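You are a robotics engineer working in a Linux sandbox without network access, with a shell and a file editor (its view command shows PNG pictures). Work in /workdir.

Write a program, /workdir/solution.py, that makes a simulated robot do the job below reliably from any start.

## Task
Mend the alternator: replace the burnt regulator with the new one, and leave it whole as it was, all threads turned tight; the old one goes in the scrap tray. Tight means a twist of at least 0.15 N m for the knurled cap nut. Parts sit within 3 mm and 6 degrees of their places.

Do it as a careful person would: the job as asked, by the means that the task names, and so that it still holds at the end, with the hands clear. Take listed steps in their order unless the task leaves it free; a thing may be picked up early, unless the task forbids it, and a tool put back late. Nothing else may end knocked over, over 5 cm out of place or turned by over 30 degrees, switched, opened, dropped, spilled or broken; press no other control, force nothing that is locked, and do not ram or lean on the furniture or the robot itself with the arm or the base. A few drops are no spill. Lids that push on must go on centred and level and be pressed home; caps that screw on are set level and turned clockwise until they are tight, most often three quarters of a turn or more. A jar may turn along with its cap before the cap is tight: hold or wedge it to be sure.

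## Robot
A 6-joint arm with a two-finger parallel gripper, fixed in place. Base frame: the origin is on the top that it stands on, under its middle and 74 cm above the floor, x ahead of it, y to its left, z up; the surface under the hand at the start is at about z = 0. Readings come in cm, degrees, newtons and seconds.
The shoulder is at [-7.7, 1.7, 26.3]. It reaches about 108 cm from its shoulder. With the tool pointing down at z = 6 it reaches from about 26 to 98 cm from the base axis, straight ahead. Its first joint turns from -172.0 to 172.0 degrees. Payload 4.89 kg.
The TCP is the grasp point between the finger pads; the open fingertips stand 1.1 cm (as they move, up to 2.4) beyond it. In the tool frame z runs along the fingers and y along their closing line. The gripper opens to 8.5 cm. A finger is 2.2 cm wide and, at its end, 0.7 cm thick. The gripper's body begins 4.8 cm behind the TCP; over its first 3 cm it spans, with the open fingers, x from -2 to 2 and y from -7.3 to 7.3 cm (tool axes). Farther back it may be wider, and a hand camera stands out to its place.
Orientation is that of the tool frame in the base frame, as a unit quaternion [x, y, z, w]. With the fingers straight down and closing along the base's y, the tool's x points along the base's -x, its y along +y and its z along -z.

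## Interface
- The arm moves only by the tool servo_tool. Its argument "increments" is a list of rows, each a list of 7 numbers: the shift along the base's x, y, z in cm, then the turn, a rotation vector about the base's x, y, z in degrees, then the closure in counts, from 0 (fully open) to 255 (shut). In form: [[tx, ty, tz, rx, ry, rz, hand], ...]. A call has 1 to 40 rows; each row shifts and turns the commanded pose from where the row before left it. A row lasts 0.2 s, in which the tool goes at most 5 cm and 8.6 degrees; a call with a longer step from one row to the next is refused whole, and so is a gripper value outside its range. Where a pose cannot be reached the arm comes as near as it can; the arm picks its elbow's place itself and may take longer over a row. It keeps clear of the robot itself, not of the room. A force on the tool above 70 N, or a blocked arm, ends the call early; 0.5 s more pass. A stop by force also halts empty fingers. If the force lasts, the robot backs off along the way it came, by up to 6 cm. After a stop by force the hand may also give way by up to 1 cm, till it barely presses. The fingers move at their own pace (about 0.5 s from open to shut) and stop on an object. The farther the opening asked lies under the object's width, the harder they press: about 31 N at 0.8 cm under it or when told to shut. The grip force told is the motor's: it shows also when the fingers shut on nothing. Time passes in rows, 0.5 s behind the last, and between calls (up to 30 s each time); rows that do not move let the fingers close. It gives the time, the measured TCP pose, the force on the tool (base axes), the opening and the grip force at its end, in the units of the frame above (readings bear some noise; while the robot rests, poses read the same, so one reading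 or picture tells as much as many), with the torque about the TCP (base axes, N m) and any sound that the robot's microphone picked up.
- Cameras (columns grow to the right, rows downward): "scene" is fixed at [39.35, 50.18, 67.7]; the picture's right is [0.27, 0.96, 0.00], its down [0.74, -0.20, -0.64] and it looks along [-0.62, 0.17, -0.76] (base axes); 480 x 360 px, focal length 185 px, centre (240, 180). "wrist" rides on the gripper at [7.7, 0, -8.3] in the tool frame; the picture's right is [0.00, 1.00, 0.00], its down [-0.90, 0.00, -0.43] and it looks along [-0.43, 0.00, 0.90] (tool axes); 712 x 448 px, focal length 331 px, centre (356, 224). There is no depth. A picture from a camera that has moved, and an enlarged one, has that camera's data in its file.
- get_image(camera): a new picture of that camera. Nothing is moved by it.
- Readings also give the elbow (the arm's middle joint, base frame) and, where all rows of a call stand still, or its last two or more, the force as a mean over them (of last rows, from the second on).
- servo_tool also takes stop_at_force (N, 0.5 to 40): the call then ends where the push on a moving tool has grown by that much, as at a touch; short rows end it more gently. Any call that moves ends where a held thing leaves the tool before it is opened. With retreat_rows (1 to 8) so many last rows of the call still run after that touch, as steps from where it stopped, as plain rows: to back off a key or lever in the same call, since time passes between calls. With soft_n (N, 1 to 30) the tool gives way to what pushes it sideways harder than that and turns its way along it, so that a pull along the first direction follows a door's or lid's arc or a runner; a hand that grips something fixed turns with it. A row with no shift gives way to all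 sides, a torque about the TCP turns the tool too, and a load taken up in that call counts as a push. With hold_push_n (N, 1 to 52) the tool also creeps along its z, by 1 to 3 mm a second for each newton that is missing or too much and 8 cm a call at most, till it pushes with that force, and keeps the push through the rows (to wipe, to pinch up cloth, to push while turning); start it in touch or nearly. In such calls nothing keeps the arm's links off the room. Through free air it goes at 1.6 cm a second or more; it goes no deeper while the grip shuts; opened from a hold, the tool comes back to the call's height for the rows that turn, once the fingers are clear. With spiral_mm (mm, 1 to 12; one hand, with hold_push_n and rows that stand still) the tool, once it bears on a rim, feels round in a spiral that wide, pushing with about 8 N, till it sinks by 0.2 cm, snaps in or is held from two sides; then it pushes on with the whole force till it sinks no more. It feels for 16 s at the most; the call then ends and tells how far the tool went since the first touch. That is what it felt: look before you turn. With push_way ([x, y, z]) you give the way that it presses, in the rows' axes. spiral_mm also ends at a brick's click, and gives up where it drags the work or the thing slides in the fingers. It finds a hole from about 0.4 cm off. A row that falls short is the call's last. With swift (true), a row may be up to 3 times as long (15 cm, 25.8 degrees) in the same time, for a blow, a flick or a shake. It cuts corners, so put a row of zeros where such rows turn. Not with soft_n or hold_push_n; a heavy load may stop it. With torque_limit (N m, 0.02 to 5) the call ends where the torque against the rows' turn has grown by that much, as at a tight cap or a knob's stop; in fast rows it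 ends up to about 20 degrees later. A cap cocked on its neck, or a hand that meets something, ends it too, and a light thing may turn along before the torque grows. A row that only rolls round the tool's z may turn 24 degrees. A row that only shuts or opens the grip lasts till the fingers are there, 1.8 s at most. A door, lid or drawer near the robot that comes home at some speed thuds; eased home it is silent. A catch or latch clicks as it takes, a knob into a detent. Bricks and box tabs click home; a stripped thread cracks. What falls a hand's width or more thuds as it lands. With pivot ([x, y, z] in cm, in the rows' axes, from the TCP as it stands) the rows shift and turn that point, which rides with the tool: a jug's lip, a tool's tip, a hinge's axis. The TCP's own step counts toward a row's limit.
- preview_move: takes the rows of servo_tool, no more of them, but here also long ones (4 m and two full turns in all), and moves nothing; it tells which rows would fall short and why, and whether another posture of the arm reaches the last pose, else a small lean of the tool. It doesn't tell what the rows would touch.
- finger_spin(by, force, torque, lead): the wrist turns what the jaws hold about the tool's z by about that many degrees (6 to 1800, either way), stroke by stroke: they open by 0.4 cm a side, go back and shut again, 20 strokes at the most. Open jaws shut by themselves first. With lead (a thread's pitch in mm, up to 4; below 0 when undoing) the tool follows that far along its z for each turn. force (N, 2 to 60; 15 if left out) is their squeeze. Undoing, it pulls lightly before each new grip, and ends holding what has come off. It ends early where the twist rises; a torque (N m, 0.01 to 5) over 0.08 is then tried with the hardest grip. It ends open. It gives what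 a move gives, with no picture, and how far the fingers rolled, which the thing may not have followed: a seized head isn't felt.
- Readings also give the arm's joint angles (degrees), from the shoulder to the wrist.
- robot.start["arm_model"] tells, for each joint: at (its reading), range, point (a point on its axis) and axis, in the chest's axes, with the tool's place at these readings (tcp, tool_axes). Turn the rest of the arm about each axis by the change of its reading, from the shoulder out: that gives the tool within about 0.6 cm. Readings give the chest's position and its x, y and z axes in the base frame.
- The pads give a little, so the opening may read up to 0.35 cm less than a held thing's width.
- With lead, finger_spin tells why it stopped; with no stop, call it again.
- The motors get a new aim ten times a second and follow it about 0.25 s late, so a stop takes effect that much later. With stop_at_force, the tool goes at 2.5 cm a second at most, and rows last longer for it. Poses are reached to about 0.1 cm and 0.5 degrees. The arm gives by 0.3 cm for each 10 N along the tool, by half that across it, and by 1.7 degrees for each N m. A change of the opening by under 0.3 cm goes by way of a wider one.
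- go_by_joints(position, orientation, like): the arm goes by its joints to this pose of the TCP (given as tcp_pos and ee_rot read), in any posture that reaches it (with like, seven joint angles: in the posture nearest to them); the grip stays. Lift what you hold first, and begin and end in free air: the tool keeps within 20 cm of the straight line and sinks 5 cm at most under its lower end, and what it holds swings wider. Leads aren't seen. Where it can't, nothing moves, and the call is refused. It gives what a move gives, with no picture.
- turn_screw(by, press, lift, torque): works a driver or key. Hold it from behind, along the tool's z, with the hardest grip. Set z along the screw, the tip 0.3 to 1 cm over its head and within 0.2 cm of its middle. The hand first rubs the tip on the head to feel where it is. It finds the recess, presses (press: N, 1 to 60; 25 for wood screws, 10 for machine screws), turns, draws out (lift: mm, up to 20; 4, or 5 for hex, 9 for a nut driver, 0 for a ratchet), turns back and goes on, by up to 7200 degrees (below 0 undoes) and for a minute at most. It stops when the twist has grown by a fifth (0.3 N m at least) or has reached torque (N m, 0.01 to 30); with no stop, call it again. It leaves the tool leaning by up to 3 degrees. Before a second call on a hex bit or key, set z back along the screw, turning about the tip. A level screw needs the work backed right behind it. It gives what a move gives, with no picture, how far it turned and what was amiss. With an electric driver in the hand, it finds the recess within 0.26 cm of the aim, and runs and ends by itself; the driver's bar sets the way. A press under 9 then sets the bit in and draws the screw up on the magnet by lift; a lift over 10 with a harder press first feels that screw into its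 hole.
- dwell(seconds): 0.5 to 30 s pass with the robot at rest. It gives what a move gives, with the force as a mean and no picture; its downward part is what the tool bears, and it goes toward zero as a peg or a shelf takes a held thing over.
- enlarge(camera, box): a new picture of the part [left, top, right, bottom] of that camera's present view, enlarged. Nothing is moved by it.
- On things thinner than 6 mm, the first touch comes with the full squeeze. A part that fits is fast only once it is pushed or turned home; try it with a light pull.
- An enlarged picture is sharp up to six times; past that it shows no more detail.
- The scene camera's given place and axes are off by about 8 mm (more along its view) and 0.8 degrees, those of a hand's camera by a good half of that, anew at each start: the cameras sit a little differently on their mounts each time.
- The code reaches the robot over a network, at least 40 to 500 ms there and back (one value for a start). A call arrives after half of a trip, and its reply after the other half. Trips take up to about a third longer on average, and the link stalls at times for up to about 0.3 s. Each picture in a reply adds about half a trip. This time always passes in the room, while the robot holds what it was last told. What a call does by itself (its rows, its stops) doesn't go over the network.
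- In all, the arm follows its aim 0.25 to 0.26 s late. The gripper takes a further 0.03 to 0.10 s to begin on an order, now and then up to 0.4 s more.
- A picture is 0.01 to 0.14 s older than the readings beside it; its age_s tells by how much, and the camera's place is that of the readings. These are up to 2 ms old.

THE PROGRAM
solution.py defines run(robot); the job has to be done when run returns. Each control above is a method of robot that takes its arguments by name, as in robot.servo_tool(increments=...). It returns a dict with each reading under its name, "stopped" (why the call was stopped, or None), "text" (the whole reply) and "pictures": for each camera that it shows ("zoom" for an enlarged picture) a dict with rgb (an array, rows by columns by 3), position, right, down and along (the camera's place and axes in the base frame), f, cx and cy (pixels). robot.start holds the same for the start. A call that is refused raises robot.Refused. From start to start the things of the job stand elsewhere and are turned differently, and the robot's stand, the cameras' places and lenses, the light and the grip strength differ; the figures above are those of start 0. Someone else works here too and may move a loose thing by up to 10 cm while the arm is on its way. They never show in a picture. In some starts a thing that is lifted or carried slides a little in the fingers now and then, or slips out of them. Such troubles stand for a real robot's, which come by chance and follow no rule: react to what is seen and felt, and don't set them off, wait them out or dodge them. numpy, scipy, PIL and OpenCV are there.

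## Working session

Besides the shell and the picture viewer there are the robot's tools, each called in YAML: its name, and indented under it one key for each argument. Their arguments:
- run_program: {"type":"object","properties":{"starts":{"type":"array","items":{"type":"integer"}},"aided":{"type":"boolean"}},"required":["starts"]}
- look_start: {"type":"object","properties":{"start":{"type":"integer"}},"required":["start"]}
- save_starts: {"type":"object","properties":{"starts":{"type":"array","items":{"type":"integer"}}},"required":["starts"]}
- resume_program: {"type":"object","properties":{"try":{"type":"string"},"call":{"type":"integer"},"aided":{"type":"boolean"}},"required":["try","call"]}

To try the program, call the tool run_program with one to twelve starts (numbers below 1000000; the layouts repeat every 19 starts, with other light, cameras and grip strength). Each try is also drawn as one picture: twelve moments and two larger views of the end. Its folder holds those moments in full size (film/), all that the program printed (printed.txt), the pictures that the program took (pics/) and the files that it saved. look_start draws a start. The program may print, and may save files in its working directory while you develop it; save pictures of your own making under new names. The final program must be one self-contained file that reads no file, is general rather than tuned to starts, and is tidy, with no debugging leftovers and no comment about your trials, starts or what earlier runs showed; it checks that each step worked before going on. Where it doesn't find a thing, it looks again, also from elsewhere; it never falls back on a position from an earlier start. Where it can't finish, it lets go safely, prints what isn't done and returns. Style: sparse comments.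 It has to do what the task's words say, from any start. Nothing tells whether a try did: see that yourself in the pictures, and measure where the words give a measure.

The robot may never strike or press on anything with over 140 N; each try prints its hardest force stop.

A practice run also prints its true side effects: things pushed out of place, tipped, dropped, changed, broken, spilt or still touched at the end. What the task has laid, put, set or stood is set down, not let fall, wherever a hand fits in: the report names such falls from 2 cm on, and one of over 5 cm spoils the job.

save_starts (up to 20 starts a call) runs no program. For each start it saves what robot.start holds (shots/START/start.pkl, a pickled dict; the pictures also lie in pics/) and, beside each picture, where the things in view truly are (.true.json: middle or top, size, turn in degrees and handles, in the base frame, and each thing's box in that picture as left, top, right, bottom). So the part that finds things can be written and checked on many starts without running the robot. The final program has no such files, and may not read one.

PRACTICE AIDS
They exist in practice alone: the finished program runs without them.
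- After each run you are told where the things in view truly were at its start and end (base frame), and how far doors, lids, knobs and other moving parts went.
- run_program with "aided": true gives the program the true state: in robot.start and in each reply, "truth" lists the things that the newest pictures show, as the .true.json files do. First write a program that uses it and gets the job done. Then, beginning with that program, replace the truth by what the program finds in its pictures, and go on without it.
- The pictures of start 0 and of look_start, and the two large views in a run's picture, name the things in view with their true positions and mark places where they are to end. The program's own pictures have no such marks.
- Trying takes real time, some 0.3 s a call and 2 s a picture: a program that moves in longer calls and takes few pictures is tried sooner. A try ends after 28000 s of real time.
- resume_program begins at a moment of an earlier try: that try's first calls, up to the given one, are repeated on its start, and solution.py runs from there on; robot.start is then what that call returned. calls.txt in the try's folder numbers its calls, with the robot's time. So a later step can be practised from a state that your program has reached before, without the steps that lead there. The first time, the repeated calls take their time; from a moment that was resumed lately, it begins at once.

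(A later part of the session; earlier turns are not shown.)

```bash
cd /workdir && ls && cat build.py && wc -l src/*.py && diff -r src tmp/src_v7
```

```text
build.py
cal_test.py
cal_test2.py
dev.py
e1.py
e2.py
e3.py
e4.py
e5.py
e6.py
ld.py
lg.sh
lib0.py
mkresume.py
mont.py
pics
runs
shots
solution.py
src
start0
sub.py
t1.py
t10.py
t11.py
t12.py
t13.py
t14.py
t15.py
t16.py
t17.py
t18.py
t19.py
t2.py
t20.py
t21.py
t22.py
t23.py
t24.py
t25.py
t3.py
t4.py
t5.py
t6.py
t7.py
t8.py
t9.py
tab.py
tmp
import sys,glob
s=''.join(open(f).read() for f in sorted(glob.glob('/workdir/src/p?.py')))
for extra in sys.argv[1:]: s+=open(f'/workdir/src/{extra}.py').read()
compile(s,'solution.py','exec')
open('/workdir/solution.py','w').write(s); print(s.count('\n'),'lines')
    73 src/dbg.py
   126 src/p1.py
   212 src/p2.py
   291 src/p3.py
   345 src/p4.py
   107 src/p5.py
   547 src/p6.py
    40 src/x1.py
    25 src/x2.py
    29 src/x3.py
    17 src/x4.py
    29 src/x5.py
     9 src/x6.py
    18 src/x7.py
    11 src/x8.py
  1879 total
diff -r src/p5.py tmp/src_v7/p5.py
77,78c77,78
<     def room(self, balls, but):
<         """How far these balls stay from known things, if they come close. It is free under the alternator's body."""
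---
>     def blocks(self, balls, but):
>         """Whether these balls meet a known thing. There is room under the alternator's body."""
81c81
<         return min(room_round(high, known, 0).min(), room_round(balls, low, 0).min())
---
>         return room_round(high, known, 0).min() < 0 or room_round(balls, low, 0).min() < 0
diff -r src/p6.py tmp/src_v7/p6.py
262c262
<         def free(grasp, leeway):
---
>         def free(grasp):
264,265c264,265
<             return stays_above(T, grasp.width) and all(self.bench.room(self.arm.balls(P, opening), part) > -leeway
<                                                        for P in (T, backed(T, HOVER)))
---
>             return stays_above(T, grasp.width) and not any(self.bench.blocks(self.arm.balls(P, opening), part)
>                                                            for P in (T, backed(T, HOVER)))
271,272c271,272
<         def best(grasps, leeway=0.0):
<             return self.easiest([grasp for grasp in grasps if free(grasp, leeway) and untried(grasp)], poses, part,
---
>         def best(grasps):
>             return self.easiest([grasp for grasp in grasps if free(grasp) and untried(grasp)], poses, part,
275c275
<         with suppress(NoWay):
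---
>         try:
277c277
<         with suppress(NoWay):
---
>         except NoWay:
279d278
<         return best(part.pinches, leeway=0.6)
```

```bash
cd /workdir && cat src/p1.py src/p2.py src/p3.py
```

```text
"""Replace the burnt regulator of an alternator. Lengths in cm, angles in degrees, poses as 4x4 matrices."""
from contextlib import suppress
from functools import cached_property
from itertools import combinations, product
from typing import NamedTuple

import cv2
import numpy as np
from numpy.linalg import inv, norm
from scipy import ndimage
from scipy.optimize import least_squares
from scipy.spatial import ConvexHull, cKDTree
from scipy.spatial.distance import cdist
from scipy.spatial.transform import Rotation

X, Y, Z = np.eye(3)


class Trouble(Exception):
    """A step did not work."""


class NoWay(Trouble):
    """The arm cannot get there."""


class Dropped(Trouble):
    """The held part has left the fingers."""


# ---------------------------------------------------------------- geometry

def shift(x, y, z):
    T = np.eye(4)
    T[:3, 3] = x, y, z
    return T


def turn(rotvec):
    T = np.eye(4)
    T[:3, :3] = cv2.Rodrigues(np.radians(np.asarray(rotvec, float)))[0]
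    return T


def flat(x, y, z, yaw=0.0):
    return shift(x, y, z) @ turn(yaw * Z)


def pointing_down(x, y, z, yaw):
    return flat(x, y, z, yaw) @ turn(180 * Y)


def nudge(six):
    return shift(*six[:3]) @ turn(six[3:])


def raised(T, by):
    return shift(0, 0, by) @ T


def backed(T, by):
    return T @ shift(0, 0, -by)


def moved_to(T, point):
    return shift(*(point - T[:3, 3])) @ T


def apply(T, points):
    return np.asarray(points, float) @ T[:3, :3].T + T[:3, 3]


def rotvec_of(T):
    return Rotation.from_matrix(T[:3, :3]).as_rotvec(degrees=True)


def blend(A, B, share):
    return moved_to(turn(share * rotvec_of(B @ inv(A))) @ A, A[:3, 3] + share * (B[:3, 3] - A[:3, 3]))


def gap(A, B):
    return norm(A[:3, 3] - B[:3, 3])


def unit(v):
    return v / np.maximum(norm(v, axis=-1, keepdims=True), 1e-9)


def bearing(v):
    return np.degrees(np.arctan2(v[1], v[0]))


def heading(angle):
    return np.array([np.cos(np.radians(angle)), np.sin(np.radians(angle))])


def wrap(angle):
    return (angle + 180) % 360 - 180


def between(a, b):
    return np.degrees(np.arctan2(norm(np.cross(a, b)), np.dot(a, b)))


def swing(a, b):
    """The shortest turn that takes direction a to direction b."""
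    axis = np.cross(a, b)
    return turn(between(a, b) * (unit(axis) if norm(axis) > 1e-8 else X))


def tilt_of(T):
    return between(T[:3, 2], Z)


def ring(radius, z, centre=(0, 0), n=72):
    return np.c_[centre + radius * heading(np.arange(n) * 360 / n).T, np.full(n, z)]


def corners(xs, ys, zs):
    return np.array(list(product(xs, ys, zs)), float)


def rounded(half_x, half_y, radius, z):
    arc = ring(radius, z, n=24) @ turn(7.5 * Z)[:3, :3]
    return arc + np.sign(arc) * [half_x - radius, half_y - radius, 0]


# ---------------------------------------------------------------- the arm

FULL_OPENING = 8.5
ROLL_LIMIT = 171
MAX_ROWS = 40
EMPTY = 0.15


def fingertip(opening):
    """How far the fingertips stand beyond the TCP."""
    return np.sqrt(5.715 ** 2 - (opening / 2 - 0.55) ** 2) - 3.29


def hand_boxes(opening):
    h, tip = opening / 2, fingertip(opening)
    one_side = [corners((-1.1, 1.1), (h, h + 0.7), (tip - 3.75, tip)),
                corners((-0.8, 0.8), (h + 0.7, h + 1.45), (tip - 4, tip - 1.3)),
                np.r_[corners((-1.4, 1.4), (h + 0.5, h + 2.2), (tip - 3.9,)),
                      corners((-2, 2), (h - 0.1, h + 2.2), (tip - 4.6,)),
                      corners((-2, 2), (0.4, 3), (-6,))],
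                np.r_[corners((-1.4, 1.4), (h + 1.5, h + 3.6), (tip - 4.2,)),
                      corners((-1.4, 1.4), (2, h / 2 + 5.6), (-6,))]]
    return one_side + [box * [1, -1, 1] for box in one_side] + [corners((-2.2, 2.2), (-3.8, 3.8), (-6, -4.8))]


def stays_above(T, opening):
    """Whether the hand at this pose keeps above z = 0 without leaning too far."""
    if between(T[:3, 2], -Z) > 56:
        return False
    camera = corners((5, 11), (-3, 3), [-6.5])
    return apply(T, np.concatenate(hand_boxes(opening) + [camera]))[:, 2].min() > -0.12


class Grasp(NamedTuple):
    """The tool's pose in a part's frame, and the side that is up when the part is put down from it.
    A part can be fitted only from a grasp with no flaw."""
    tool: np.ndarray
    width: float
    up: np.ndarray = Z
    flaw: float = 0


class Arm:
    def __init__(self, robot):
        self.robot = robot
        self.reading = robot.start
        self.aim = self.pose
        self.samples = 1
        self.opening_asked = FULL_OPENING
        model = robot.start["arm_model"]
        points, axes = np.array(model["point"]), np.array(model["axis"])
        self.shoulder = points[0] + robot.start["chest position"]
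        self.foot = self.shoulder[:2]
        self.link_length = norm(points[4] - points[3])
        self.hand_length = (model["tcp"] - points[5]) @ axes[6]
        wrist = model["tcp"] - self.hand_length * axes[6]
        self.side_step = (wrist - points[0]) @ axes[1]
        self.wrist_length = (points[4] - wrist) @ axes[5]

    @property
    def pose(self):
        T = shift(*self.reading["tcp_pos"])
        T[:3, :3] = Rotation.from_quat(self.reading["ee_rot"]).as_matrix()
        return T

    @property
    def opening(self):
        return self.reading["gripper_width"]

    def wrist(self, T):
        """The wrist's centre, the shoulder's axis and the tool's x at no roll."""
        centre = T[:3, 3] - self.hand_length * T[:3, 2]
        out = centre[:2] - self.foot
        pan = bearing(out) - np.degrees(np.arcsin(min(1, self.side_step / norm(out))))
        across = np.r_[heading(pan + 90), 0]
        return centre, across, unit(np.cross(across, T[:3, 2]))

    def roll(self, T):
        back = self.wrist(T)[2]
        return np.degrees(np.arctan2(-back @ T[:3, 1], back @ T[:3, 0]))

    def rolled(self, T, roll):
        return T @ turn((roll - self.roll(T)) * Z)

    def radius(self, T):
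        return norm(self.wrist(T)[0][:2] - self.foot)

    def in_range(self, T):
        return abs(self.roll(T)) < ROLL_LIMIT and 29 < self.radius(T) < 90

    def roomy(self, T):
        """The pose, taken outward where the elbow would else swing far out behind the base."""
        centre = self.wrist(T)[0]
        short = np.interp(centre[2], (40, 48, 52, 60), (30, 35, 37.3, 39.5), left=0) - self.radius(T)
        return shift(*max(short, 0) * unit(centre[:2] - self.foot), 0) @ T

    def reaches(self, *poses):
        if not all(map(self.in_range, poses)):
            return False
        way = [self.aim]
        for T in poses:
            way += self.arc(way[-1], T, np.linspace(0.25, 1, 4))
        try:
            return not self.robot.preview_move(increments=self.rows(way[1:])).get("would fall short")
        except self.robot.Refused:
            return False

    def joints(self, T):
        """The wrist and the forearm, whose touch the force sensor does not feel, as rows of x, y, z and radius."""
        centre, across, back = self.wrist(T)
        knuckle = centre + self.wrist_length * back
        end = knuckle - across * self.side_step
        half = (end - self.shoulder) / 2
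        elbow = end - half + np.cross(unit(half), across) * np.sqrt(max(self.link_length ** 2 - half @ half, 0))
        wrist, forearm = [centre, *np.linspace(knuckle, end, 3)], np.linspace(end, elbow, 6)[1:4]
        return np.r_[np.c_[wrist, np.full(4, 6.5)], np.c_[forearm, np.full(3, 4.5)]]

    def balls(self, T, opening):
        """The hand, the wrist and the forearm as rows of x, y, z and radius."""
        h, tip = opening / 2, fingertip(opening)
        side = np.array([[0.7, h + 0.35, tip - 0.4, 0.45], [-0.7, h + 0.35, tip - 0.4, 0.45],
                         [0.5, h + 0.7, tip - 2, 0.75], [-0.5, h + 0.7, tip - 2, 0.75],
                         [0, h + 1.4, tip - 5, 1.8], [0, h / 4 + 4.5, -6, 2.1]])
        body = np.array([[0, 0, -8.5, 3.8], [0, 0, -13, 4.2], [0, 0, -18, 4.6], [8, 0, -9.2, 2.7], [5, 0, -12, 2]])
        hand = np.r_[side, side * [1, -1, 1, 1], body]
        return np.r_[np.c_[apply(T, hand[:, :3]), hand[:, 3]], self.joints(T)]

    def arc(self, A, B, shares):
        """Poses from A to B that go round the base and keep the wrist's roll in range."""
        a, b = A[:2, 3] - self.foot, B[:2, 3] - self.foot
        roll_a, roll_b = self.roll(A), self.roll(B)
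        poses = []
        for s in shares:
            xy = self.foot + (norm(a) + s * (norm(b) - norm(a))) * heading(bearing(a) + s * wrap(bearing(b) - bearing(a)))
            leaning = swing(A[:3, 2], (1 - s) * A[:3, 2] + s * B[:3, 2]) @ A
            T = moved_to(leaning, np.r_[xy, (1 - s) * A[2, 3] + s * B[2, 3]])
            poses.append(self.rolled(T, roll_a + s * (roll_b - roll_a)))
        return poses

    def rows(self, poses):
        closure = float(np.clip(255 * (1 - self.opening_asked / FULL_OPENING), 0, 255))
        return [[*(B[:3, 3] - A[:3, 3]).tolist(), *rotvec_of(B @ inv(A)).tolist(), closure]
                for A, B in zip([self.aim] + poses, poses)]

    def send(self, poses, **options):
        """Runs one row a pose. Tells whether the tool got to the last one."""
        holding = self.opening_asked == 0 and self.opening > EMPTY
        self.reading = self.robot.servo_tool(increments=self.rows(poses), **options)
        stopped = self.reading["stopped"] or ""
        arrived = not stopped and "out of reach" not in self.reading["text"]
        if arrived:
            self.aim = poses[-1]
            if not options and norm(self.reading["wrist_force"]) < 2.5:
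                # The commanded pose is not reported; the readings scatter about it.
                self.samples += 1
                self.aim = blend(self.aim, self.pose, max(1 / self.samples, 0.2))
        elif "row's line" in stopped:
            nearest = min([self.aim] + poses, key=lambda T: gap(T, self.pose))
            way = unit(poses[-1][:3, 3] - self.aim[:3, 3])
            self.aim = shift(*way * ((self.pose - nearest)[:3, 3] @ way)) @ nearest
        else:
            self.aim, self.samples = self.pose, 1
        if gap(self.aim, self.pose) > 0.6:
            self.aim, self.samples = self.pose, 1
        if "left the tool" in stopped or (holding and self.opening < EMPTY):
            raise Dropped("a part slipped out of the fingers")
        return arrived

    def follow(self, way, step=3.0, **options):
        """Goes through these poses, setting off and arriving gently."""
        way = [self.aim] + list(way)
        lengths = [max(gap(A, B) / step, norm(rotvec_of(B @ inv(A))) / 8, 1e-6) for A, B in zip(way, way[1:])]
        marks = np.r_[0, np.cumsum(lengths)]
        paces = np.ones(int(np.ceil(marks[-1])))
        if marks[-1] * step > 1 and step > 1:
            paces = np.r_[0.3, 0.65, paces[1:], 0.7, 0.35]
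        places = np.interp(np.cumsum(paces) / paces.sum() * marks[-1], marks, np.arange(len(way)))
        legs = np.minimum(places.astype(int), len(way) - 2)
        poses = [self.roomy(blend(way[i], way[i + 1], s - i)) for i, s in zip(legs, places)]
        return all(self.send(poses[i:i + MAX_ROWS], **options) for i in range(0, len(poses), MAX_ROWS))

    def move(self, T, step=3.0):
        return self.follow([T], step)

    def feel(self, T, force, step=0.12):
        """Creeps toward T. Tells whether something was touched on the way."""
        return not self.follow([T], step, stop_at_force=force)

    def settle(self, T):
        """Goes to T and takes out what the motors leave of the sideways error."""
        self.move(T, 1.5)
        for _ in range(2):
            miss = (T - self.pose)[:2, 3]
            if norm(miss) < 0.06:
                break
            self.move(shift(*0.6 * miss, 0) @ self.aim)

    def grip(self, opening):
        self.opening_asked = opening
        self.reading = self.robot.servo_tool(increments=[[0.0] * 6 + self.rows([self.aim])[0][6:]])

    def spin(self, **how):
        self.reading = self.robot.finger_spin(**how)
        self.aim, self.samples = self.pose, 1
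        self.opening_asked = 0 if self.reading["grip_force"] > 3 else self.opening
        return self.reading["stopped"] or ""

    def force(self):
        self.reading = self.robot.dwell(seconds=0.6)
        return np.array(self.reading.get("mean force", self.reading["wrist_force"]))


# ---------------------------------------------------------------- pictures

BENCH_TINT = np.array([0.82, 1.0, 0.81], np.float32)


def camera_pose(picture):
    T = shift(*picture["position"])
    T[:3, :3] = Rotation.from_matrix(np.c_[picture["right"], picture["down"], picture["along"]]).as_matrix()
    return T


def white_balance(picture):
    """Gains that give the bench's paint its own tint, whatever the camera's cast."""
    rgb = picture["rgb"].reshape(-1, 3).astype(np.float32)
    tint = rgb / np.maximum(rgb[:, 1:2], 1)
    green = (rgb[:, 1] > 40) & (tint[:, [0, 2]].max(1) < 0.96) & (tint.min(1) > 0.6)
    return BENCH_TINT / np.median(tint[green], axis=0) if green.mean() > 0.02 else np.ones(3, np.float32)


def fill(image, pixels, value=1):
    hull = cv2.convexHull(np.round(np.clip(pixels, -1e4, 1e4) * 16).astype(np.int32))
    cv2.fillConvexPoly(image, hull, value, shift=4)


class View:
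    def __init__(self, picture, pose, gains, tool=None, opening=None):
        self.pose, self.tool, self.opening = pose, tool, opening
        self.f = picture["f"]
        self.centre = np.array([picture["cx"], picture["cy"]]) - 0.5
        rgb = cv2.GaussianBlur(picture["rgb"].astype(np.float32), (0, 0), 0.7) * gains
        self.r, self.g, self.b = cv2.split(rgb)
        self.size = np.array(self.r.shape[::-1])
        self.masks = {}

    @property
    def eye(self):
        return self.pose[:3, 3]

    def project(self, points):
        q = (points - self.eye) @ self.pose[:3, :3]
        return q[..., :2] / np.maximum(q[..., 2:], 0.1) * self.f + self.centre

    def scale(self, point):
        """Pixels to a cm at this point."""
        return self.f / max((point - self.eye) @ self.pose[:3, 2], 1)

    def ray(self, pixel):
        return unit(self.pose[:3, :3] @ np.r_[(pixel - self.centre) / self.f, 1])

    def at_height(self, pixel, z):
        ray = self.ray(pixel)
        return self.eye + ray * (z - self.eye[2]) / min(ray[2], -1e-3)

    def sample(self, image, pixels):
        at = [pixels[..., 1], pixels[..., 0]]
        return ndimage.map_coordinates(np.asarray(image, np.float32), at, order=1)

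    def share(self, image, points):
        """The mean of an image over those of the points that are in sight."""
        pixels = self.project(points)
        return self.sample(image * self.open, pixels).sum() / max(self.sample(self.open, pixels).sum(), 1)

    def in_sight(self, points):
        return self.sample(self.open, self.project(points)).mean()

    @cached_property
    def open(self):
        """The pixels that the hand does not cover."""
        hand = np.zeros(self.r.shape, np.uint8)
        if self.tool is not None:
            for box in hand_boxes(self.opening):
                fill(hand, self.project(apply(self.tool, box)))
            hand = cv2.dilate(hand, np.ones((3, 3), np.uint8), iterations=round(self.f / 110))
        return hand == 0

    def hide(self, points):
        hidden = np.zeros(self.r.shape, np.uint8)
        fill(hidden, self.project(points))
        self.open = self.open & (hidden == 0)

    def level(self, name):
        """An image that is higher inside a thing of this colour than around it."""
        r, g, b = self.r, self.g, self.b
        return {"red": lambda: r - np.maximum(g, b), "blue": lambda: b - (r + g) / 2, "yellow": lambda: g - b,
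                "brown": lambda: 2 * (r - g) - abs(g - b), "grey": lambda: 2 * (r - g),
                "white": lambda: r, "dark": lambda: -(r + g + b) / 3}[name]()

    def mask(self, name):
        if name not in self.masks:
            r, g, b = self.r, self.g, self.b
            rules = {
                "red": lambda: (r > 1.45 * np.maximum(g, b)) & (r - g > 22) & (abs(g - b) < 0.3 * (r - g)),
                "reddish": lambda: (r > 1.35 * g) & (r - g > 18) & (g - b < 0.9 * (r - g)) & (b - g < 0.3 * (r - g)),
                "blue": lambda: (b > 1.4 * r) & (b > 1.15 * g) & (b - r > 15),
                "brown": lambda: (r > 1.21 * g) & (r < 1.75 * g) & (r - g > 5) & (g > b - 2) & (g - b < r - g),
                "yellow": lambda: (r > 1.1 * g) & (g > 1.5 * b) & (r < 1.7 * g) & (r > 40),
                "bench": lambda: (r < 0.94 * g) & (b < 0.93 * g) & (r > 0.68 * g) & (b > 0.66 * g) & (g > 28),
                "grey": lambda: (r > 0.93 * g) & (r < 1.25 * g + 3) & (b > 0.72 * g - 3) & (b < 1.3 * g + 3)}
            self.masks[name] = rules[name]() & self.open
        return self.masks[name]

    def blobs(self, colour, bridge=1):
        """The outlines of the patches of this colour, each with its middle and area."""
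        mask = cv2.morphologyEx(self.mask(colour).astype(np.uint8), cv2.MORPH_OPEN, np.ones((2, 2), np.uint8), anchor=(0, 0))
        mask &= self.mask(colour)
        labels, _ = ndimage.label(cv2.dilate(mask, np.ones((3, 3), np.uint8), iterations=bridge))
        found = []
        for n, box in enumerate(ndimage.find_objects(labels), 1):
            rows, columns = np.nonzero((labels[box] == n) & self.mask(colour)[box])
            if len(rows) >= 10:
                hull = cv2.convexHull(np.c_[columns + box[1].start, rows + box[0].start].astype(np.float32))
                m = cv2.moments(hull)
                if m["m00"] > 0:
                    area = m["m00"] + cv2.arcLength(hull, True) / 2
                    found.append((hull[:, 0], np.array([m["m10"], m["m01"]]) / m["m00"], area))
        return found

    def true_area(self, area, point):
        """The cross-section of a thing at this point that covers so many pixels."""
        return area / self.scale(point) ** 2 * (unit(point - self.eye) @ self.pose[:3, 2])


class Outline:
    """A convex piece of a part: a solid, or a mark that shows from the side it faces."""

    def __init__(self, points, colour, facing=None, weight=1.0):
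        self.points, self.colour, self.facing, self.weight = points, colour, facing, weight

    def shows(self, view, T, least=0.25):
        if self.facing is None:
            return True
        return unit(view.eye - apply(T, self.points.mean(0))) @ T[:3, :3] @ self.facing > least

    def rim(self, view, T):
        """Points spread round the outline as this view has it, and their outward normals in the picture."""
        pixels = view.project(apply(T, self.points))
        order = cv2.convexHull(pixels.astype(np.float32), returnPoints=False)[:, 0]
        order = np.r_[order, order[0]]
        sides = np.diff(pixels[order], axis=0)
        marks = np.r_[0, np.cumsum(norm(sides, axis=1))]
        count = int(np.clip(marks[-1] / 3, 16, 200))
        at = (np.arange(count) + 0.5) / count * marks[-1]
        points = np.stack([np.interp(at, marks, self.points[order, k]) for k in range(3)], 1)
        along = unit(sides[np.searchsorted(marks, at) - 1])
        return points, along[:, ::-1] * [1, -1]


def match_edges(view, outlines, T, reach):
    """Seeks each outline's edge within reach. Gives model points, normals, edge pixels and weights."""
    span = max(reach * view.scale(T[:3, 3]), 2.5)
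    offsets = np.arange(-np.ceil(span) - 1, np.ceil(span) + 1.1, 0.5)
    solids = {o: cv2.convexHull(view.project(apply(T, o.points)).astype(np.float32))
              for o in outlines if o.facing is None}
    matches = []
    for outline in outlines:
        if not outline.weight or not outline.shows(view, T):
            continue
        points, normals = outline.rim(view, T)
        pixels = view.project(apply(T, points))
        keep = view.sample(view.open, pixels) > 0.99
        for other, hull in solids.items():
            if outline in solids and other is not outline:
                keep &= [cv2.pointPolygonTest(hull, p, True) < -1 for p in pixels.tolist()]
        points, normals, pixels = points[keep], normals[keep], pixels[keep]
        lines = pixels[:, None] + offsets[:, None] * normals[:, None]
        profile, clear = view.sample(view.level(outline.colour), lines), view.sample(view.open, lines) > 0.99
        fall = (profile[:, :-2] - profile[:, 2:]) * (clear[:, :-2] & clear[:, 2:])
        best = 1 + np.argmax((fall * np.exp(-0.5 * (offsets[1:-1] / span) ** 2))[:, 1:-1], axis=1)
        before, peak, after = (fall[np.arange(len(best)), best + k] for k in (-1, 0, 1))
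        fine = np.clip(0.25 * (after - before) / np.maximum(2 * peak - before - after, 1e-3), -0.5, 0.5)
        edges = pixels + (offsets[best + 1] + fine)[:, None] * normals
        matches.append((points, normals, edges, outline.weight * np.clip(peak / 3 - 0.4, 0, 1)))
    return [np.concatenate(column) for column in zip(*matches)]


def edge_misses(view, T, match):
    """How far the edges lie from the model, in units of what is normal for a good fit."""
    points, normals, edges, _ = match
    return ((view.project(apply(T, points)) - edges) * normals).sum(1) / (0.3 + 0.02 * view.scale(T[:3, 3]))


def softened(misses):
    return np.sign(misses) * np.sqrt(np.log1p(misses ** 2))


def fit_edges(views, outlines, T, slack, pivot=None, reach=0.5):
    """Refines a pose. slack tells how far it may be off, along and about the pivot's axes.
    Gives the pose and the share of the outline that was found where it belongs."""
    pivot = shift(*T[:3, 3]) if pivot is None else pivot
    rest = inv(pivot) @ T

    def posed(x):
        return pivot @ nudge(x * slack) @ rest

    def cost(x):
        return np.concatenate([x * 2] + [softened(edge_misses(v, posed(x), m) / blur) * m[3] * np.sqrt(blur)
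                                         for v, m in zip(views, matches)])

    x = np.zeros(6)
    for span in np.geomspace(reach, 0.08, 4):
        blur = max(1, span / 0.1)
        matches = [match_edges(v, outlines, posed(x), span) for v in views]
        x = least_squares(cost, x, max_nfev=15).x
    good = np.concatenate([(abs(edge_misses(v, posed(x), m)) < 2.2) & (m[3] > 0.2) for v, m in zip(views, matches)])
    return posed(x), good.sum() / max(len(good), 25)


class Eyes:
    def __init__(self, robot, arm):
        self.robot, self.arm = robot, arm
        first = robot.start["pictures"]
        self.mount = inv(arm.pose) @ camera_pose(first["wrist"])
        self.gains = {name: white_balance(first[name]) for name in ("scene", "wrist")}
        self.plain = {name: View(first[name], camera_pose(first[name]), self.gains[name]) for name in self.gains}

    def picture(self, camera, pose, points):
        """A picture, enlarged about these points if there are any."""
        if points is not None:
            plain = self.plain[camera]
            plain.pose = pose
            pixels = plain.project(points)
            half = np.clip((np.ptp(pixels, axis=0) / plain.size).max(), 0.25, 1) * plain.size / 2
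            middle = np.clip((pixels.min(0) + pixels.max(0)) / 2, half, plain.size - half)
            if half[0] < 0.45 * plain.size[0]:
                box = np.round(np.r_[middle - half, middle + half]).astype(int).tolist()
                return self.robot.enlarge(camera=camera, box=box)["pictures"]["zoom"]
        return self.robot.get_image(camera=camera)["pictures"][camera]

    def scene(self, points=None):
        pose = self.plain["scene"].pose
        return View(self.picture("scene", pose, points), pose, self.gains["scene"])

    def look(self, points=None, balance=False):
        tool = self.arm.pose
        picture = self.picture("wrist", tool @ self.mount, points)
        if balance:
            self.gains["wrist"] = white_balance(picture)
        return View(picture, tool @ self.mount, self.gains["wrist"], tool, self.arm.opening)

    def aim_at(self, point, yaw, height, slant):
        """A pose of the tool, pointing down, from which the camera sees this point at such a slant."""
        T = pointing_down(0, 0, height, yaw)
        camera = T @ self.mount
        sight = np.r_[np.tan(np.radians(slant)) * heading(yaw), -1]
        spot = camera[:3, 3] + sight * (point[2] - camera[2, 3]) / sight[2]
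        return shift(*(point - spot)[:2], 0) @ T

    def calibrate(self, views, site, outlines, places):
        """Finds the camera's true place on the hand together with the pose of a fixed site,
        from views of things that stand at known places of that site."""
        mount = self.mount

        def posed(x):
            self.mount = mount @ nudge(x[:6])
            for view in views:
                view.pose = view.tool @ self.mount
            return site @ flat(x[6], x[7], 0, x[8])

        def rough(x):
            T = posed(x)
            return np.concatenate([x[:6] * 2] + [view.project(apply(T @ place, middle)) - pixel
                                                 for view, place, pixel in sightings])

        def fine(x):
            T = posed(x)
            return np.concatenate([x[:6] * 4] + [softened(edge_misses(view, T @ place, m) / 2) * m[3]
                                                 for (view, place, _), m in zip(sightings, matches)])

        points = outlines[0].points
        middle = (points.min(0) + points.max(0)) / 2
        sightings = []
        for view, place in product(views, places):
            point = apply(site @ place, middle)
            if view.in_sight(apply(site @ place, points * [1.6, 1.6, 1])) > 0.97:
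                sightings += [(view, place, pixel) for _, pixel, area in view.blobs(outlines[0].colour)
                              if norm(view.at_height(pixel, point[2]) - point) < 3.5 and 2.8 < view.true_area(area, point) < 7.5]
        if len(sightings) < 7:
            raise Trouble("the cap nuts were not seen from enough sides")
        x = least_squares(rough, np.zeros(9), loss="soft_l1", f_scale=2).x
        for reach in (0.4, 0.2):
            T = posed(x)
            matches = [match_edges(view, outlines, T @ place, reach) for view, place, _ in sightings]
            x = least_squares(fine, x, max_nfev=20).x
        T = posed(x)
        misses = np.concatenate([edge_misses(view, T @ place, m) for (view, place, _), m in zip(sightings, matches)])
        if np.median(abs(misses)) > 1.5:
            self.mount = mount
            raise Trouble("the views of the cap nuts do not agree")
        return T
```

```bash
cd /workdir && cat src/p4.py src/p5.py
```

```text
# ---------------------------------------------------------------- the parts

# The alternator's frame: x along its studs, y toward the B+ tube, z up from the bench.
STUDS = (-4.2, 4.2)
TUBE = (0, 3.1)
BODY_RADIUS, BODY_BOTTOM, BODY_TOP, COVER_TOP, THREAD_START = 5.6, 5.0, 11.0, 14.1, 14.7
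REGULATOR_SEAT = shift(0, -2.9, BODY_TOP)
COVER_SEAT = shift(0, 0, BODY_TOP)
NUT_SEATS = [shift(x, 0, COVER_TOP) for x in STUDS]
LUGS = [ring(0.9, 6.4, 6.6 * heading(angle), 12) for angle in (30, 150, 270)]
TRAY_FLOOR, PLATE_TOP, PLATE_HALF = 0.4, 0.6, 7.5

RESTING = np.array([1, 1, 0, 0, 0, 15])
ANYHOW = np.array([1, 1, 1, 20, 20, 20])
ON_THREAD = np.array([0, 0, 1, 0, 0, 0])
REGRASP = 20


class Part:
    """A loose thing. Its frame lies under its middle; pose is where it was last known.
    ups are the sides that can be up, each with the number of regrasps that set it upright."""
    round = False
    least_support, least_agreement = 0.6, 0
    twins = [np.eye(4)]
    flips = [np.eye(4)]
    ups = [(0, Z)]

    def __init__(self, name, colour, outlines, handle=None, width=None, yaws=()):
        self.name, self.colour, self.outlines = name, colour, outlines
        self.grasps = [Grasp(pointing_down(*handle, yaw), width) for yaw in yaws]
        self.hull = np.concatenate([o.points for o in outlines if o.facing is None])
        self.middle = (outlines[0].points.min(0) + outlines[0].points.max(0)) / 2
        self.radius = norm(self.hull[:, :2], axis=1).max()
        skin = np.linspace(self.hull, np.roll(self.hull, 1, axis=0), 14).reshape(-1, 3)
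        self.skin = skin[np.unique(np.round(skin / min(0.7, self.radius / 4)), axis=0, return_index=True)[1]]
        self.pose = None

    @property
    def centre(self):
        return apply(self.pose, self.middle)

    def surroundings(self, T):
        return apply(T, self.hull + 1.2 * unit(self.hull - self.middle))

    def angle(self, A, B):
        return tilt_of(inv(A) @ B) if self.round else norm(rotvec_of(inv(A) @ B))

    def turned(self, T, turns):
        return [T @ shift(*self.middle) @ R @ shift(*-self.middle) for R in turns]

    def resting(self, T, up):
        """The pose tipped till this direction of the part is upward, and let down onto the bench."""
        T = self.turned(T, [swing(up, T[2, :3])])[0]
        return raised(T, -apply(T, self.hull)[:, 2].min())

    def settled(self, T):
        """A measured pose, freed of its noise where the part lies flat on one side."""
        if self.round:
            T = T @ turn(bearing(T[2]) * Z)
        for _, up in self.ups:
            if between(up, T[2, :3]) < 5:
                rest = self.resting(T, up)
                height = (apply(T, self.middle) - apply(rest, self.middle))[2]
                return raised(rest, height) if height > 0.2 else rest
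        return T

    def lookalikes(self, T):
        """The poses that have much the same outline as T."""
        return self.turned(T, self.flips)

    def shows_yaw(self, T):
        return not self.round or tilt_of(T) > 5

    def agreement(self, views, T):
        return 1

    def confirm(self, views, guesses, slack=RESTING):
        """The best fit from these guesses, if it is a good one."""
        best, best_merit = None, 0
        for guess in guesses:
            T, support = fit_edges(views, self.outlines, guess, slack * [1, 1, 1, 1, 1, self.shows_yaw(guess)],
                                   shift(*apply(guess, self.middle)))
            agreement = self.agreement(views, T)
            seen = max(view.in_sight(apply(T, self.hull)) for view in views)
            if support > self.least_support and agreement > self.least_agreement and seen > 0.6:
                if support + agreement > best_merit:
                    best, best_merit = T, support + agreement
        return best

    def sightings(self, view, floor):
        """The poses at which this view shows such a part upright. floor tells the height under a pixel."""
        fits = [self.confirm([view], self.turned(T, self.twins)) for T in self.guesses(view, floor)]
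        return [T for T in fits if T is not None]

    def traces(self, view, floor):
        """Points at which such a part may lie in some other way."""
        return []

    def likeness(self, view, scale):
        """A function that tells, for many places and turns at once, how well the part fills its silhouette."""
        ways, margin = heading(np.arange(0, 360, 15)), (0.2 + 0.05 * self.radius) * scale
        image = cv2.GaussianBlur(self.silhouette(view), (0, 0), margin)

        def measure(places, turns):
            pixels = view.project(places[:, None] + (self.skin - self.middle) @ turns.transpose(0, 2, 1))
            edge = np.take_along_axis(pixels, (pixels @ ways).argmax(1)[..., None], axis=1)
            core = (edge + edge.mean(1, keepdims=True)) / 2
            inside, outside = view.sample(image, edge - margin * ways.T), view.sample(image, edge + margin * ways.T)
            return (inside - outside + view.sample(image, core) / 2).mean(1)

        return measure

    def solve(self, views, space):
        """The pose of a part that lies anyhow among these points, from views of several sides.
        Many random guesses climb toward a better likeness; the best ones are fitted closely."""
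        def merit(places, turns):
            sunk = -(places[:, 2] + (turns[:, 2] @ (self.skin - self.middle).T).min(1))
            return sum(measure(places, turns) for measure in measures) - np.maximum(sunk, 0)

        rng, count = np.random.default_rng(0), 400
        scales = [view.scale(space.mean(0)) for view in views]
        measures = [self.likeness(view, scale) for view, scale in zip(views, scales)]
        votes = sum(view.sample(cv2.GaussianBlur(self.silhouette(view), (0, 0), self.radius * scale / 2), view.project(space))
                    for view, scale in zip(views, scales))
        places, turns = np.tile(space[votes.argmax()], (count, 1)), Rotation.random(count, random_state=0).as_matrix()
        merits = merit(places, turns)
        for spread in np.geomspace(0.4, 0.02, 120):
            new_places = places + rng.normal(0, spread * self.radius / 2, (count, 3))
            new_turns = turns @ Rotation.from_rotvec(rng.normal(0, spread, (count, 3))).as_matrix()
            new_merits = merit(new_places, new_turns)
            better = new_merits > merits
            places[better], turns[better], merits[better] = new_places[better], new_turns[better], new_merits[better]
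        guesses = []
        for best in np.argsort(-merits)[:100]:
            T = shift(*places[best] - turns[best] @ self.middle)
            T[:3, :3] = turns[best]
            if all(self.angle(U, T) > 15 for group in guesses for U in group):
                guesses.append(self.lookalikes(T))
        T = self.confirm(views, sum(guesses[:4], [self.pose]), ANYHOW)
        return None if T is None else self.settled(T)

    def makeshift(self, tools, width):
        """Grasps from these poses of the tool, each with the best side that it can put the part down on."""
        rests = [(rank, up, self.resting(np.eye(4), up)) for rank, up in self.ups]
        for T, flaw in tools:
            ways = [Grasp(T, width, up, flaw + REGRASP * rank + between(T[:3, 2], -up) / 30)
                    for rank, up, rest in rests if abs(up @ T[:3, 1]) < 0.1 and stays_above(rest @ T, width)]
            yield from sorted(ways, key=lambda grasp: grasp.flaw)[:1]


class SmallPart(Part):
    least_support, least_agreement = 0.68, 0.82

    def patches(self, view, floor):
        for _, pixel, area in view.blobs(self.colour, bridge=round(view.f / 160)):
            point = view.at_height(pixel, floor(view, pixel) + self.middle[2])
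            yield point, view.true_area(area, point) / self.area

    def traces(self, view, floor):
        return [point for point, size in self.patches(view, floor) if 0.4 < size < 4]

    def guesses(self, view, floor):
        for point, size in self.patches(view, floor):
            if 0.55 < size < 2:
                poses = [flat(*point, yaw) @ shift(*-self.middle) for yaw in range(0, 1 if self.round else 180, 10)]
                best = max(poses, key=lambda T: self.agreement([view], T))
                if self.agreement([view], best) > 0.4:
                    yield best

    def agreement(self, views, T):
        """How well the pixels of the part's colour agree with the part at this pose, from 0 to 1."""
        wrong = total = 1
        for view in views:
            drawn, near = np.zeros((2, *view.r.shape), np.uint8)
            for outline in self.outlines:
                if outline.shows(view, T, least=0):
                    fill(drawn, view.project(apply(T, outline.points)), 2 if outline.colour in ("white", "yellow") else 1)
            fill(near, view.project(apply(T, self.middle + 1.4 * (self.hull - self.middle))))
            seen, drawn = view.mask(self.colour) & (near > 0), drawn * view.open
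            wrong += (seen != (drawn == 1)).sum()
            total += (seen | (drawn > 0)).sum()
        return 1 - wrong / total

    def silhouette(self, view):
        image = np.zeros(view.r.shape, np.float32)
        for hull, _, _ in view.blobs(self.colour, bridge=3):
            fill(image, hull)
        return image

    def pinches_along(self, axis, width):
        """Makeshift grasps that close along this axis, from all round it."""
        about = shift(*self.middle) @ swing(Y, axis)
        return self.makeshift([(backed(about @ turn(angle * Y) @ turn(yaw * Z), fingertip(width) - bite), 4 * (1 - bite))
                               for angle, yaw, bite in product(range(0, 360, 18), (0, 180), (0.55, 0.2))], width)


class Nut(SmallPart):
    round = True
    area = 4.3
    flips = [swing(Z, axis) for axis in (Z, -Z, *ring(1, 0, n=8))]
    ups = [(0, Z)] + [(1, side) for side in ring(1, 0, n=24)] + [(2, -Z)]

    def __init__(self):
        outlines = [Outline(np.r_[ring(1.06, 0), ring(1.06, 1.47), ring(0.95, 1.6)], "red"),
                    Outline(ring(0.9, 0), "yellow", -Z)]
        super().__init__("cap nut", "reddish", outlines, (0, 0, 2.65), 2.2, range(0, 360, 30))

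    @cached_property
    def pinches(self):
        across = [grasp for axis in ring(1, 0, n=24)[:12] for grasp in self.pinches_along(axis, 2.2)]
        return [*across, *self.pinches_along(Z, 1.6)]


class Regulator(SmallPart):
    area = 10
    twins = [np.eye(4), turn(180 * Z)]
    flips = [turn(roll * X) @ turn(yaw * Z) for roll in (0, 90, 180, 270) for yaw in (0, 180)]
    ups = [(0, Z), (1, Y), (2, -Z), (2, X), (2, -X)]

    def __init__(self, name, colour, scorched):
        layers = ((0.06, 0), (0, 0.06), (0, 2.14), (0.06, 2.2))
        outlines = [Outline(np.concatenate([rounded(2.19 - c, 0.9 - c, 0.25 - c, z) for c, z in layers]), colour),
                    Outline(corners((-0.59, 0.59), (0.8, 1.44), (0.09, 2.08)), colour),
                    Outline(corners((-1, 1), (-0.7, 0.7), (2.2,)), "white", Z, weight=not scorched)]
        outlines += [Outline(ring(0.285, 2.2, (x, 0), 24), "dark", Z) for x in (-1.5, 1.5)]
        super().__init__(name, colour, outlines, (0, 0, 2.6), 4.4, (90, -90))
        if scorched:
            self.least_agreement = 0.5
            self.ups = [(0, up) for _, up in self.ups]

    @cached_property
    def pinches(self):
        return [*self.pinches_along(X, 4.4), *self.pinches_along(Z, 2.2)]


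class WidePart(Part):
    def patches(self, view, yaws):
        """Poses on the bench at which the part's top covers a grey patch with none around it."""
        cell, top = 0.4, 2 * self.middle[2]
        axis = np.arange(-50, 50, cell)
        ground = np.dstack(np.meshgrid(axis + view.eye[0], axis + view.eye[1], top))
        pixels = view.project(ground)
        grey, bench = (view.sample(view.mask(name), pixels) for name in ("grey", "bench"))
        scores = []
        for yaw in yaws:
            inside = np.zeros((51, 51), np.uint8)
            fill(inside, apply(turn(yaw * Z), self.hull)[:, :2] / cell + 25)
            around = cv2.dilate(inside, cv2.getStructuringElement(cv2.MORPH_ELLIPSE, (9, 9))) - inside
            inside, around = inside / inside.sum(), around / around.sum()
            scores.append(cv2.filter2D(grey, -1, inside - around / 2) + cv2.filter2D(bench, -1, around / 2) - 0.5)
        best = np.max(scores, axis=0)
        peaks = np.argwhere((best == ndimage.maximum_filter(best, 21)) & (best > 0.4))
        return [flat(*ground[i, j, :2], 0, yaws[np.argmax([s[i, j] for s in scores])]) for i, j in peaks[:12]]


class Tray(WidePart):
    least_support, least_agreement = 0.55, 0.8
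    twins = [np.eye(4), turn(90 * Z)]

    def __init__(self):
        rim = rounded(6, 5, 1, 2.8)
        outlines = [Outline(np.r_[rounded(6, 5, 1, 0), rim], "grey", weight=0), Outline(rim, "grey", Z)]
        super().__init__("scrap tray", "grey", outlines)

    def agreement(self, views, T):
        """How well the tray covers a grey patch with bare bench all round it."""
        view = views[0]
        inside = apply(T, corners(np.linspace(-5.3, 5.3, 12), np.linspace(-4.3, 4.3, 10), [2.8]))
        points, normals = self.outlines[0].rim(view, T)
        around = view.project(apply(T, points)) + 0.7 * view.scale(T[:3, 3]) * normals
        bare = view.sample(view.mask("bench"), around).sum() / max(view.sample(view.open, around).sum(), 1)
        return view.share(view.mask("grey"), inside) * bare

    def guesses(self, view, floor):
        return [fit_edges([view], self.outlines, T, RESTING, reach=1)[0] for T in self.patches(view, range(0, 180, 10))]


class Cover(WidePart):
    """It is known by its round edge and its white lettering. Overturned, it rests on its tube and its edge."""
    least_agreement = 0.7
    lettering = np.array([-0.18, 0.9, 3.1])
    ups = [(0, Z), (1, -Y), (2, np.r_[0, heading(-73)])]

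    def __init__(self):
        outlines = [Outline(np.r_[ring(5.49, 0), ring(5.48, 2.98), ring(5.37, 3.1)], "dark"),
                    Outline(np.r_[ring(1.2, 3.1, TUBE), ring(1.2, 5.1, TUBE), ring(1.03, 5.3, TUBE)], "dark"),
                    Outline(ring(0.787, 5.3, TUBE), "dark", Z, weight=1.5)]
        super().__init__("cover", "grey", outlines, (*TUBE, 5.75), 2.4, (0, 180))

    @cached_property
    def pinches(self):
        tube = [(backed(pointing_down(*TUBE, 4.4, yaw) @ turn(lean * Y), 1.8), 1)
                for yaw, lean in product(range(0, 360, 30), (-37, -20, 0, 20, 37))]
        wall = [(backed(shift(x, 0, 0.3) @ turn(lean * X) @ turn(yaw * Z), 1.6), 1)
                for x, lean, yaw in product((-5.3, 5.3), (-36, -18, 0, 18), (90, -90))]
        return [*self.makeshift(tube, 2.4), *self.makeshift(wall, 0.5)]

    def lookalikes(self, T):
        return [T, self.settled(self.turned(T, [turn(180 * X)])[0])]

    def shows_yaw(self, T):
        return tilt_of(T) < 140

    def settled(self, T):
        return super().settled(T if self.shows_yaw(T) else T @ turn((bearing(T[2]) - 90) * Z))

    def letters(self, view, T):
        """The points round the middle of the top that are far brighter than the rest."""
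        points = np.concatenate([ring(r, 3.1, n=int(70 * r)) for r in np.arange(0.1, 1.8, 0.1)])
        light = view.sample(view.g * view.open, view.project(apply(T, points)))
        return points[light > max(1.5 * np.median(light), (light.max() + np.median(light)) / 2)]

    def agreement(self, views, T):
        """How well the lettering lies where it should. On a cover that is tipped up it need not show."""
        letters = np.reshape([point for view in views if self.outlines[2].shows(view, T)
                              for point in self.letters(view, T)], (-1, 3))
        tipped = tilt_of(T) > 40 and apply(T, self.hull)[:, 2].min() > -1.2
        return max((abs(letters - self.lettering) < (0.9, 0.5, 1)).all(1).sum() / (len(letters) + 3), 0.75 * tipped)

    def guesses(self, view, floor):
        for T in self.patches(view, [0]):
            T = fit_edges([view], self.outlines[:1], T, RESTING * [1, 1, 1, 1, 1, 0], reach=1)[0]
            yield T @ turn((bearing(self.letters(view, T).sum(0)) - bearing(self.lettering)) * Z)

    def traces(self, view, floor):
        return [apply(T, self.middle) for T in [self.pose] + self.patches(view, [0])]

    def silhouette(self, view):
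        dark = np.clip(1.5 - 1.5 * view.g / np.percentile(view.g, 70), 0, 1)
        return np.float32(dark * view.open * (1 + view.mask("grey")) / 2)

    def likeness(self, view, scale):
        light = np.log(view.g + 8)
        strokes = cv2.morphologyEx(light, cv2.MORPH_TOPHAT, np.ones((3, 3), np.uint8), iterations=int(0.2 * scale) + 1)
        strokes = cv2.GaussianBlur(strokes ** 2 * view.mask("grey"), (0, 0), 0.45 * scale)
        outline = super().likeness(view, scale)

        def measure(places, turns):
            facing = ((view.eye - places) * turns[:, :, 2]).sum(1) > 0
            letters = view.sample(strokes, view.project(places + turns @ (self.lettering - self.middle)))
            return outline(places, turns) + facing * np.minimum(letters, 0.25)

        return measure


def nut_pairs(view, tolerance):
    """Frames of the alternator as pairs of red patches suggest them, the likeliest first."""
    spots = [(view.at_height(pixel, COVER_TOP + 0.8), area) for _, pixel, area in view.blobs("red")]
    spots = [point for point, area in spots if 2 < view.true_area(area, point) < 9]
    pairs = []
    for a, b in combinations(spots, 2):
        site = flat(*(a + b)[:2] / 2, 0, bearing(b - a))
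        miss = abs(norm(b - a) - np.ptp(STUDS))
        cover = view.share(view.mask("grey") & (view.g < 130), apply(site, ring(2.2, COVER_TOP)))
        plate = view.share(view.mask("yellow"), apply(site, np.r_[ring(6.7, 0.5), corners((-6, 6), (-6, 6), [0.5] * 9)]))
        if miss < tolerance and cover > 0.4:
            pairs.append((miss - cover - 5 * min(plate, 0.2), site))
    return [site for _, site in sorted(pairs, key=lambda pair: pair[0])]


# ---------------------------------------------------------------- the bench

TALLEST = 28.0


def offsets(balls, columns, margin):
    """For each ball and each column about them: how far it is to the side, and how far the ball is above it."""
    reach = balls[:, 3:] + margin
    low, high = (balls[:, :2] - reach).min(0), (balls[:, :2] + reach).max(0)
    columns = columns[((columns[:, :2] > low) & (columns[:, :2] < high)).all(1)]
    return cdist(balls[:, :2], columns[:, :2]), balls[:, 2:3] - columns[:, 2]


def room_round(balls, columns, margin):
    aside, above = offsets(balls, columns, margin)
    return np.hypot(aside, np.maximum(above, 0)).min(1, initial=99) - balls[:, 3]


class Bench:
    """What is in the hand's way, as columns: rows of x, y and top. What was never seen counts as tall."""

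    def __init__(self, site, views, parts):
        self.site, self.parts = site, parts
        axis = np.arange(-60, 61)
        self.clutter = apply(site, corners(axis, axis, [TALLEST]))
        for view in views:
            self.carve(view)
        bare = self.clutter[:, 2] == 0
        solid = ndimage.binary_opening(bare.reshape(len(axis), -1), iterations=2)
        self.edges = ConvexHull(np.r_[self.clutter[solid.ravel()], apply(site, ring(16, 0))][:, :2]).equations
        self.clutter = self.clutter[~bare]
        self.clear(site, 11.5)
        axis = np.linspace(-PLATE_HALF, PLATE_HALF, 21)
        plate, body = corners(axis, axis, [PLATE_TOP - 0.1]), corners(axis, axis, [BODY_TOP])
        stand = [plate, ring(3, BODY_BOTTOM)] + LUGS
        body = [body[norm(body[:, :2], axis=1) < BODY_RADIUS], ring(BODY_RADIUS, BODY_TOP)]
        posts = [ring(0.5, 15, (x, 0), 8) for x in STUDS] + [ring(0.5, 15.5, TUBE, 8), ring(0.5, 13.6, n=8)]
        self.alternator = apply(site, np.concatenate(stand + body + posts))

    def carve(self, view):
        """Takes away all through which this view shows the bare bench. Chips in the paint count as bare."""
        labels, _ = ndimage.label(~view.mask("bench"))
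        bare = view.mask("bench") | (np.bincount(labels.ravel()) < (2.5 * view.f / view.eye[2]) ** 2)[labels]
        for z in np.arange(0, min(TALLEST, view.eye[2] - 5), 1.5):
            higher = np.flatnonzero(self.clutter[:, 2] > z)
            points = np.c_[self.clutter[higher, :2], np.full(len(higher), z)]
            self.clutter[higher[view.sample(bare, view.project(points)) > 0.99], 2] = z

    def clear(self, T, radius):
        self.clutter = self.clutter[norm(self.clutter[:, :2] - T[:2, 3], axis=1) > radius]

    def mark(self, T, radius):
        self.clutter = np.r_[self.clutter, ring(radius, T[2, 3], T[:2, 3], 24)]

    def known(self, but):
        parts = [apply(part.pose, part.skin) for part in self.parts if part.pose is not None and part is not but]
        return np.concatenate([self.alternator] + parts)

    def columns(self, but):
        return np.r_[self.clutter, self.known(but)]

    def room(self, balls, but):
        """How far these balls stay from known things, if they come close. It is free under the alternator's body."""
        known = self.known(but)
        high, low = balls[balls[:, 2] + balls[:, 3] > BODY_BOTTOM], known[known[:, 2] < BODY_TOP - 1]
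        return min(room_round(high, known, 0).min(), room_round(balls, low, 0).min())

    def is_under(self, tool):
        """Whether the bench is under the whole hand. There may be a wall at its edge."""
        hand = apply(tool, np.r_[ring(7, 0, n=8), ring(7, -28, n=8), ring(3, -9, (8, 0), 8)])
        return (hand[:, :2] @ self.edges[:, :2].T + self.edges[:, 2]).max() < 0

    def crowding(self, balls, but, margin=3.0):
        room = room_round(balls, self.columns(but), margin)
        return (np.maximum(1 - room / margin, 0) ** 2).sum() + 10 * np.maximum(-room, 0).sum()

    def lift(self, balls, but, margin=2.0):
        """How far these balls must rise to be clear of everything."""
        aside, above = offsets(balls, self.columns(but), margin)
        depth = (balls[:, 3:] + margin) ** 2 - aside ** 2
        over_bench = (margin + balls[:, 3] - balls[:, 2]).max(initial=0)
        return (np.sqrt(depth[depth > 0]) - above[depth > 0]).max(initial=over_bench)

    def free_spots(self, part, start):
        """Bare places for a part, with room for the hand and not far from start, the best first."""
        spots = apply(self.site, np.concatenate([ring(r, 0, n=36) for r in range(12, 32, 2)]))
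        room = cKDTree(self.columns(part)[:, :2]).query(spots[:, :2])[0] - part.radius
        walls = cKDTree(self.clutter[self.clutter[:, 2] > 8, :2]).query(spots[:, :2])[0]
        merit = np.minimum(room, 6) + 0.5 * np.minimum(walls, 14) - 0.15 * norm((spots - start)[:, :2], axis=1)
        return [spots[i] for i in np.argsort(-merit) if room[i] > 1.5]
```

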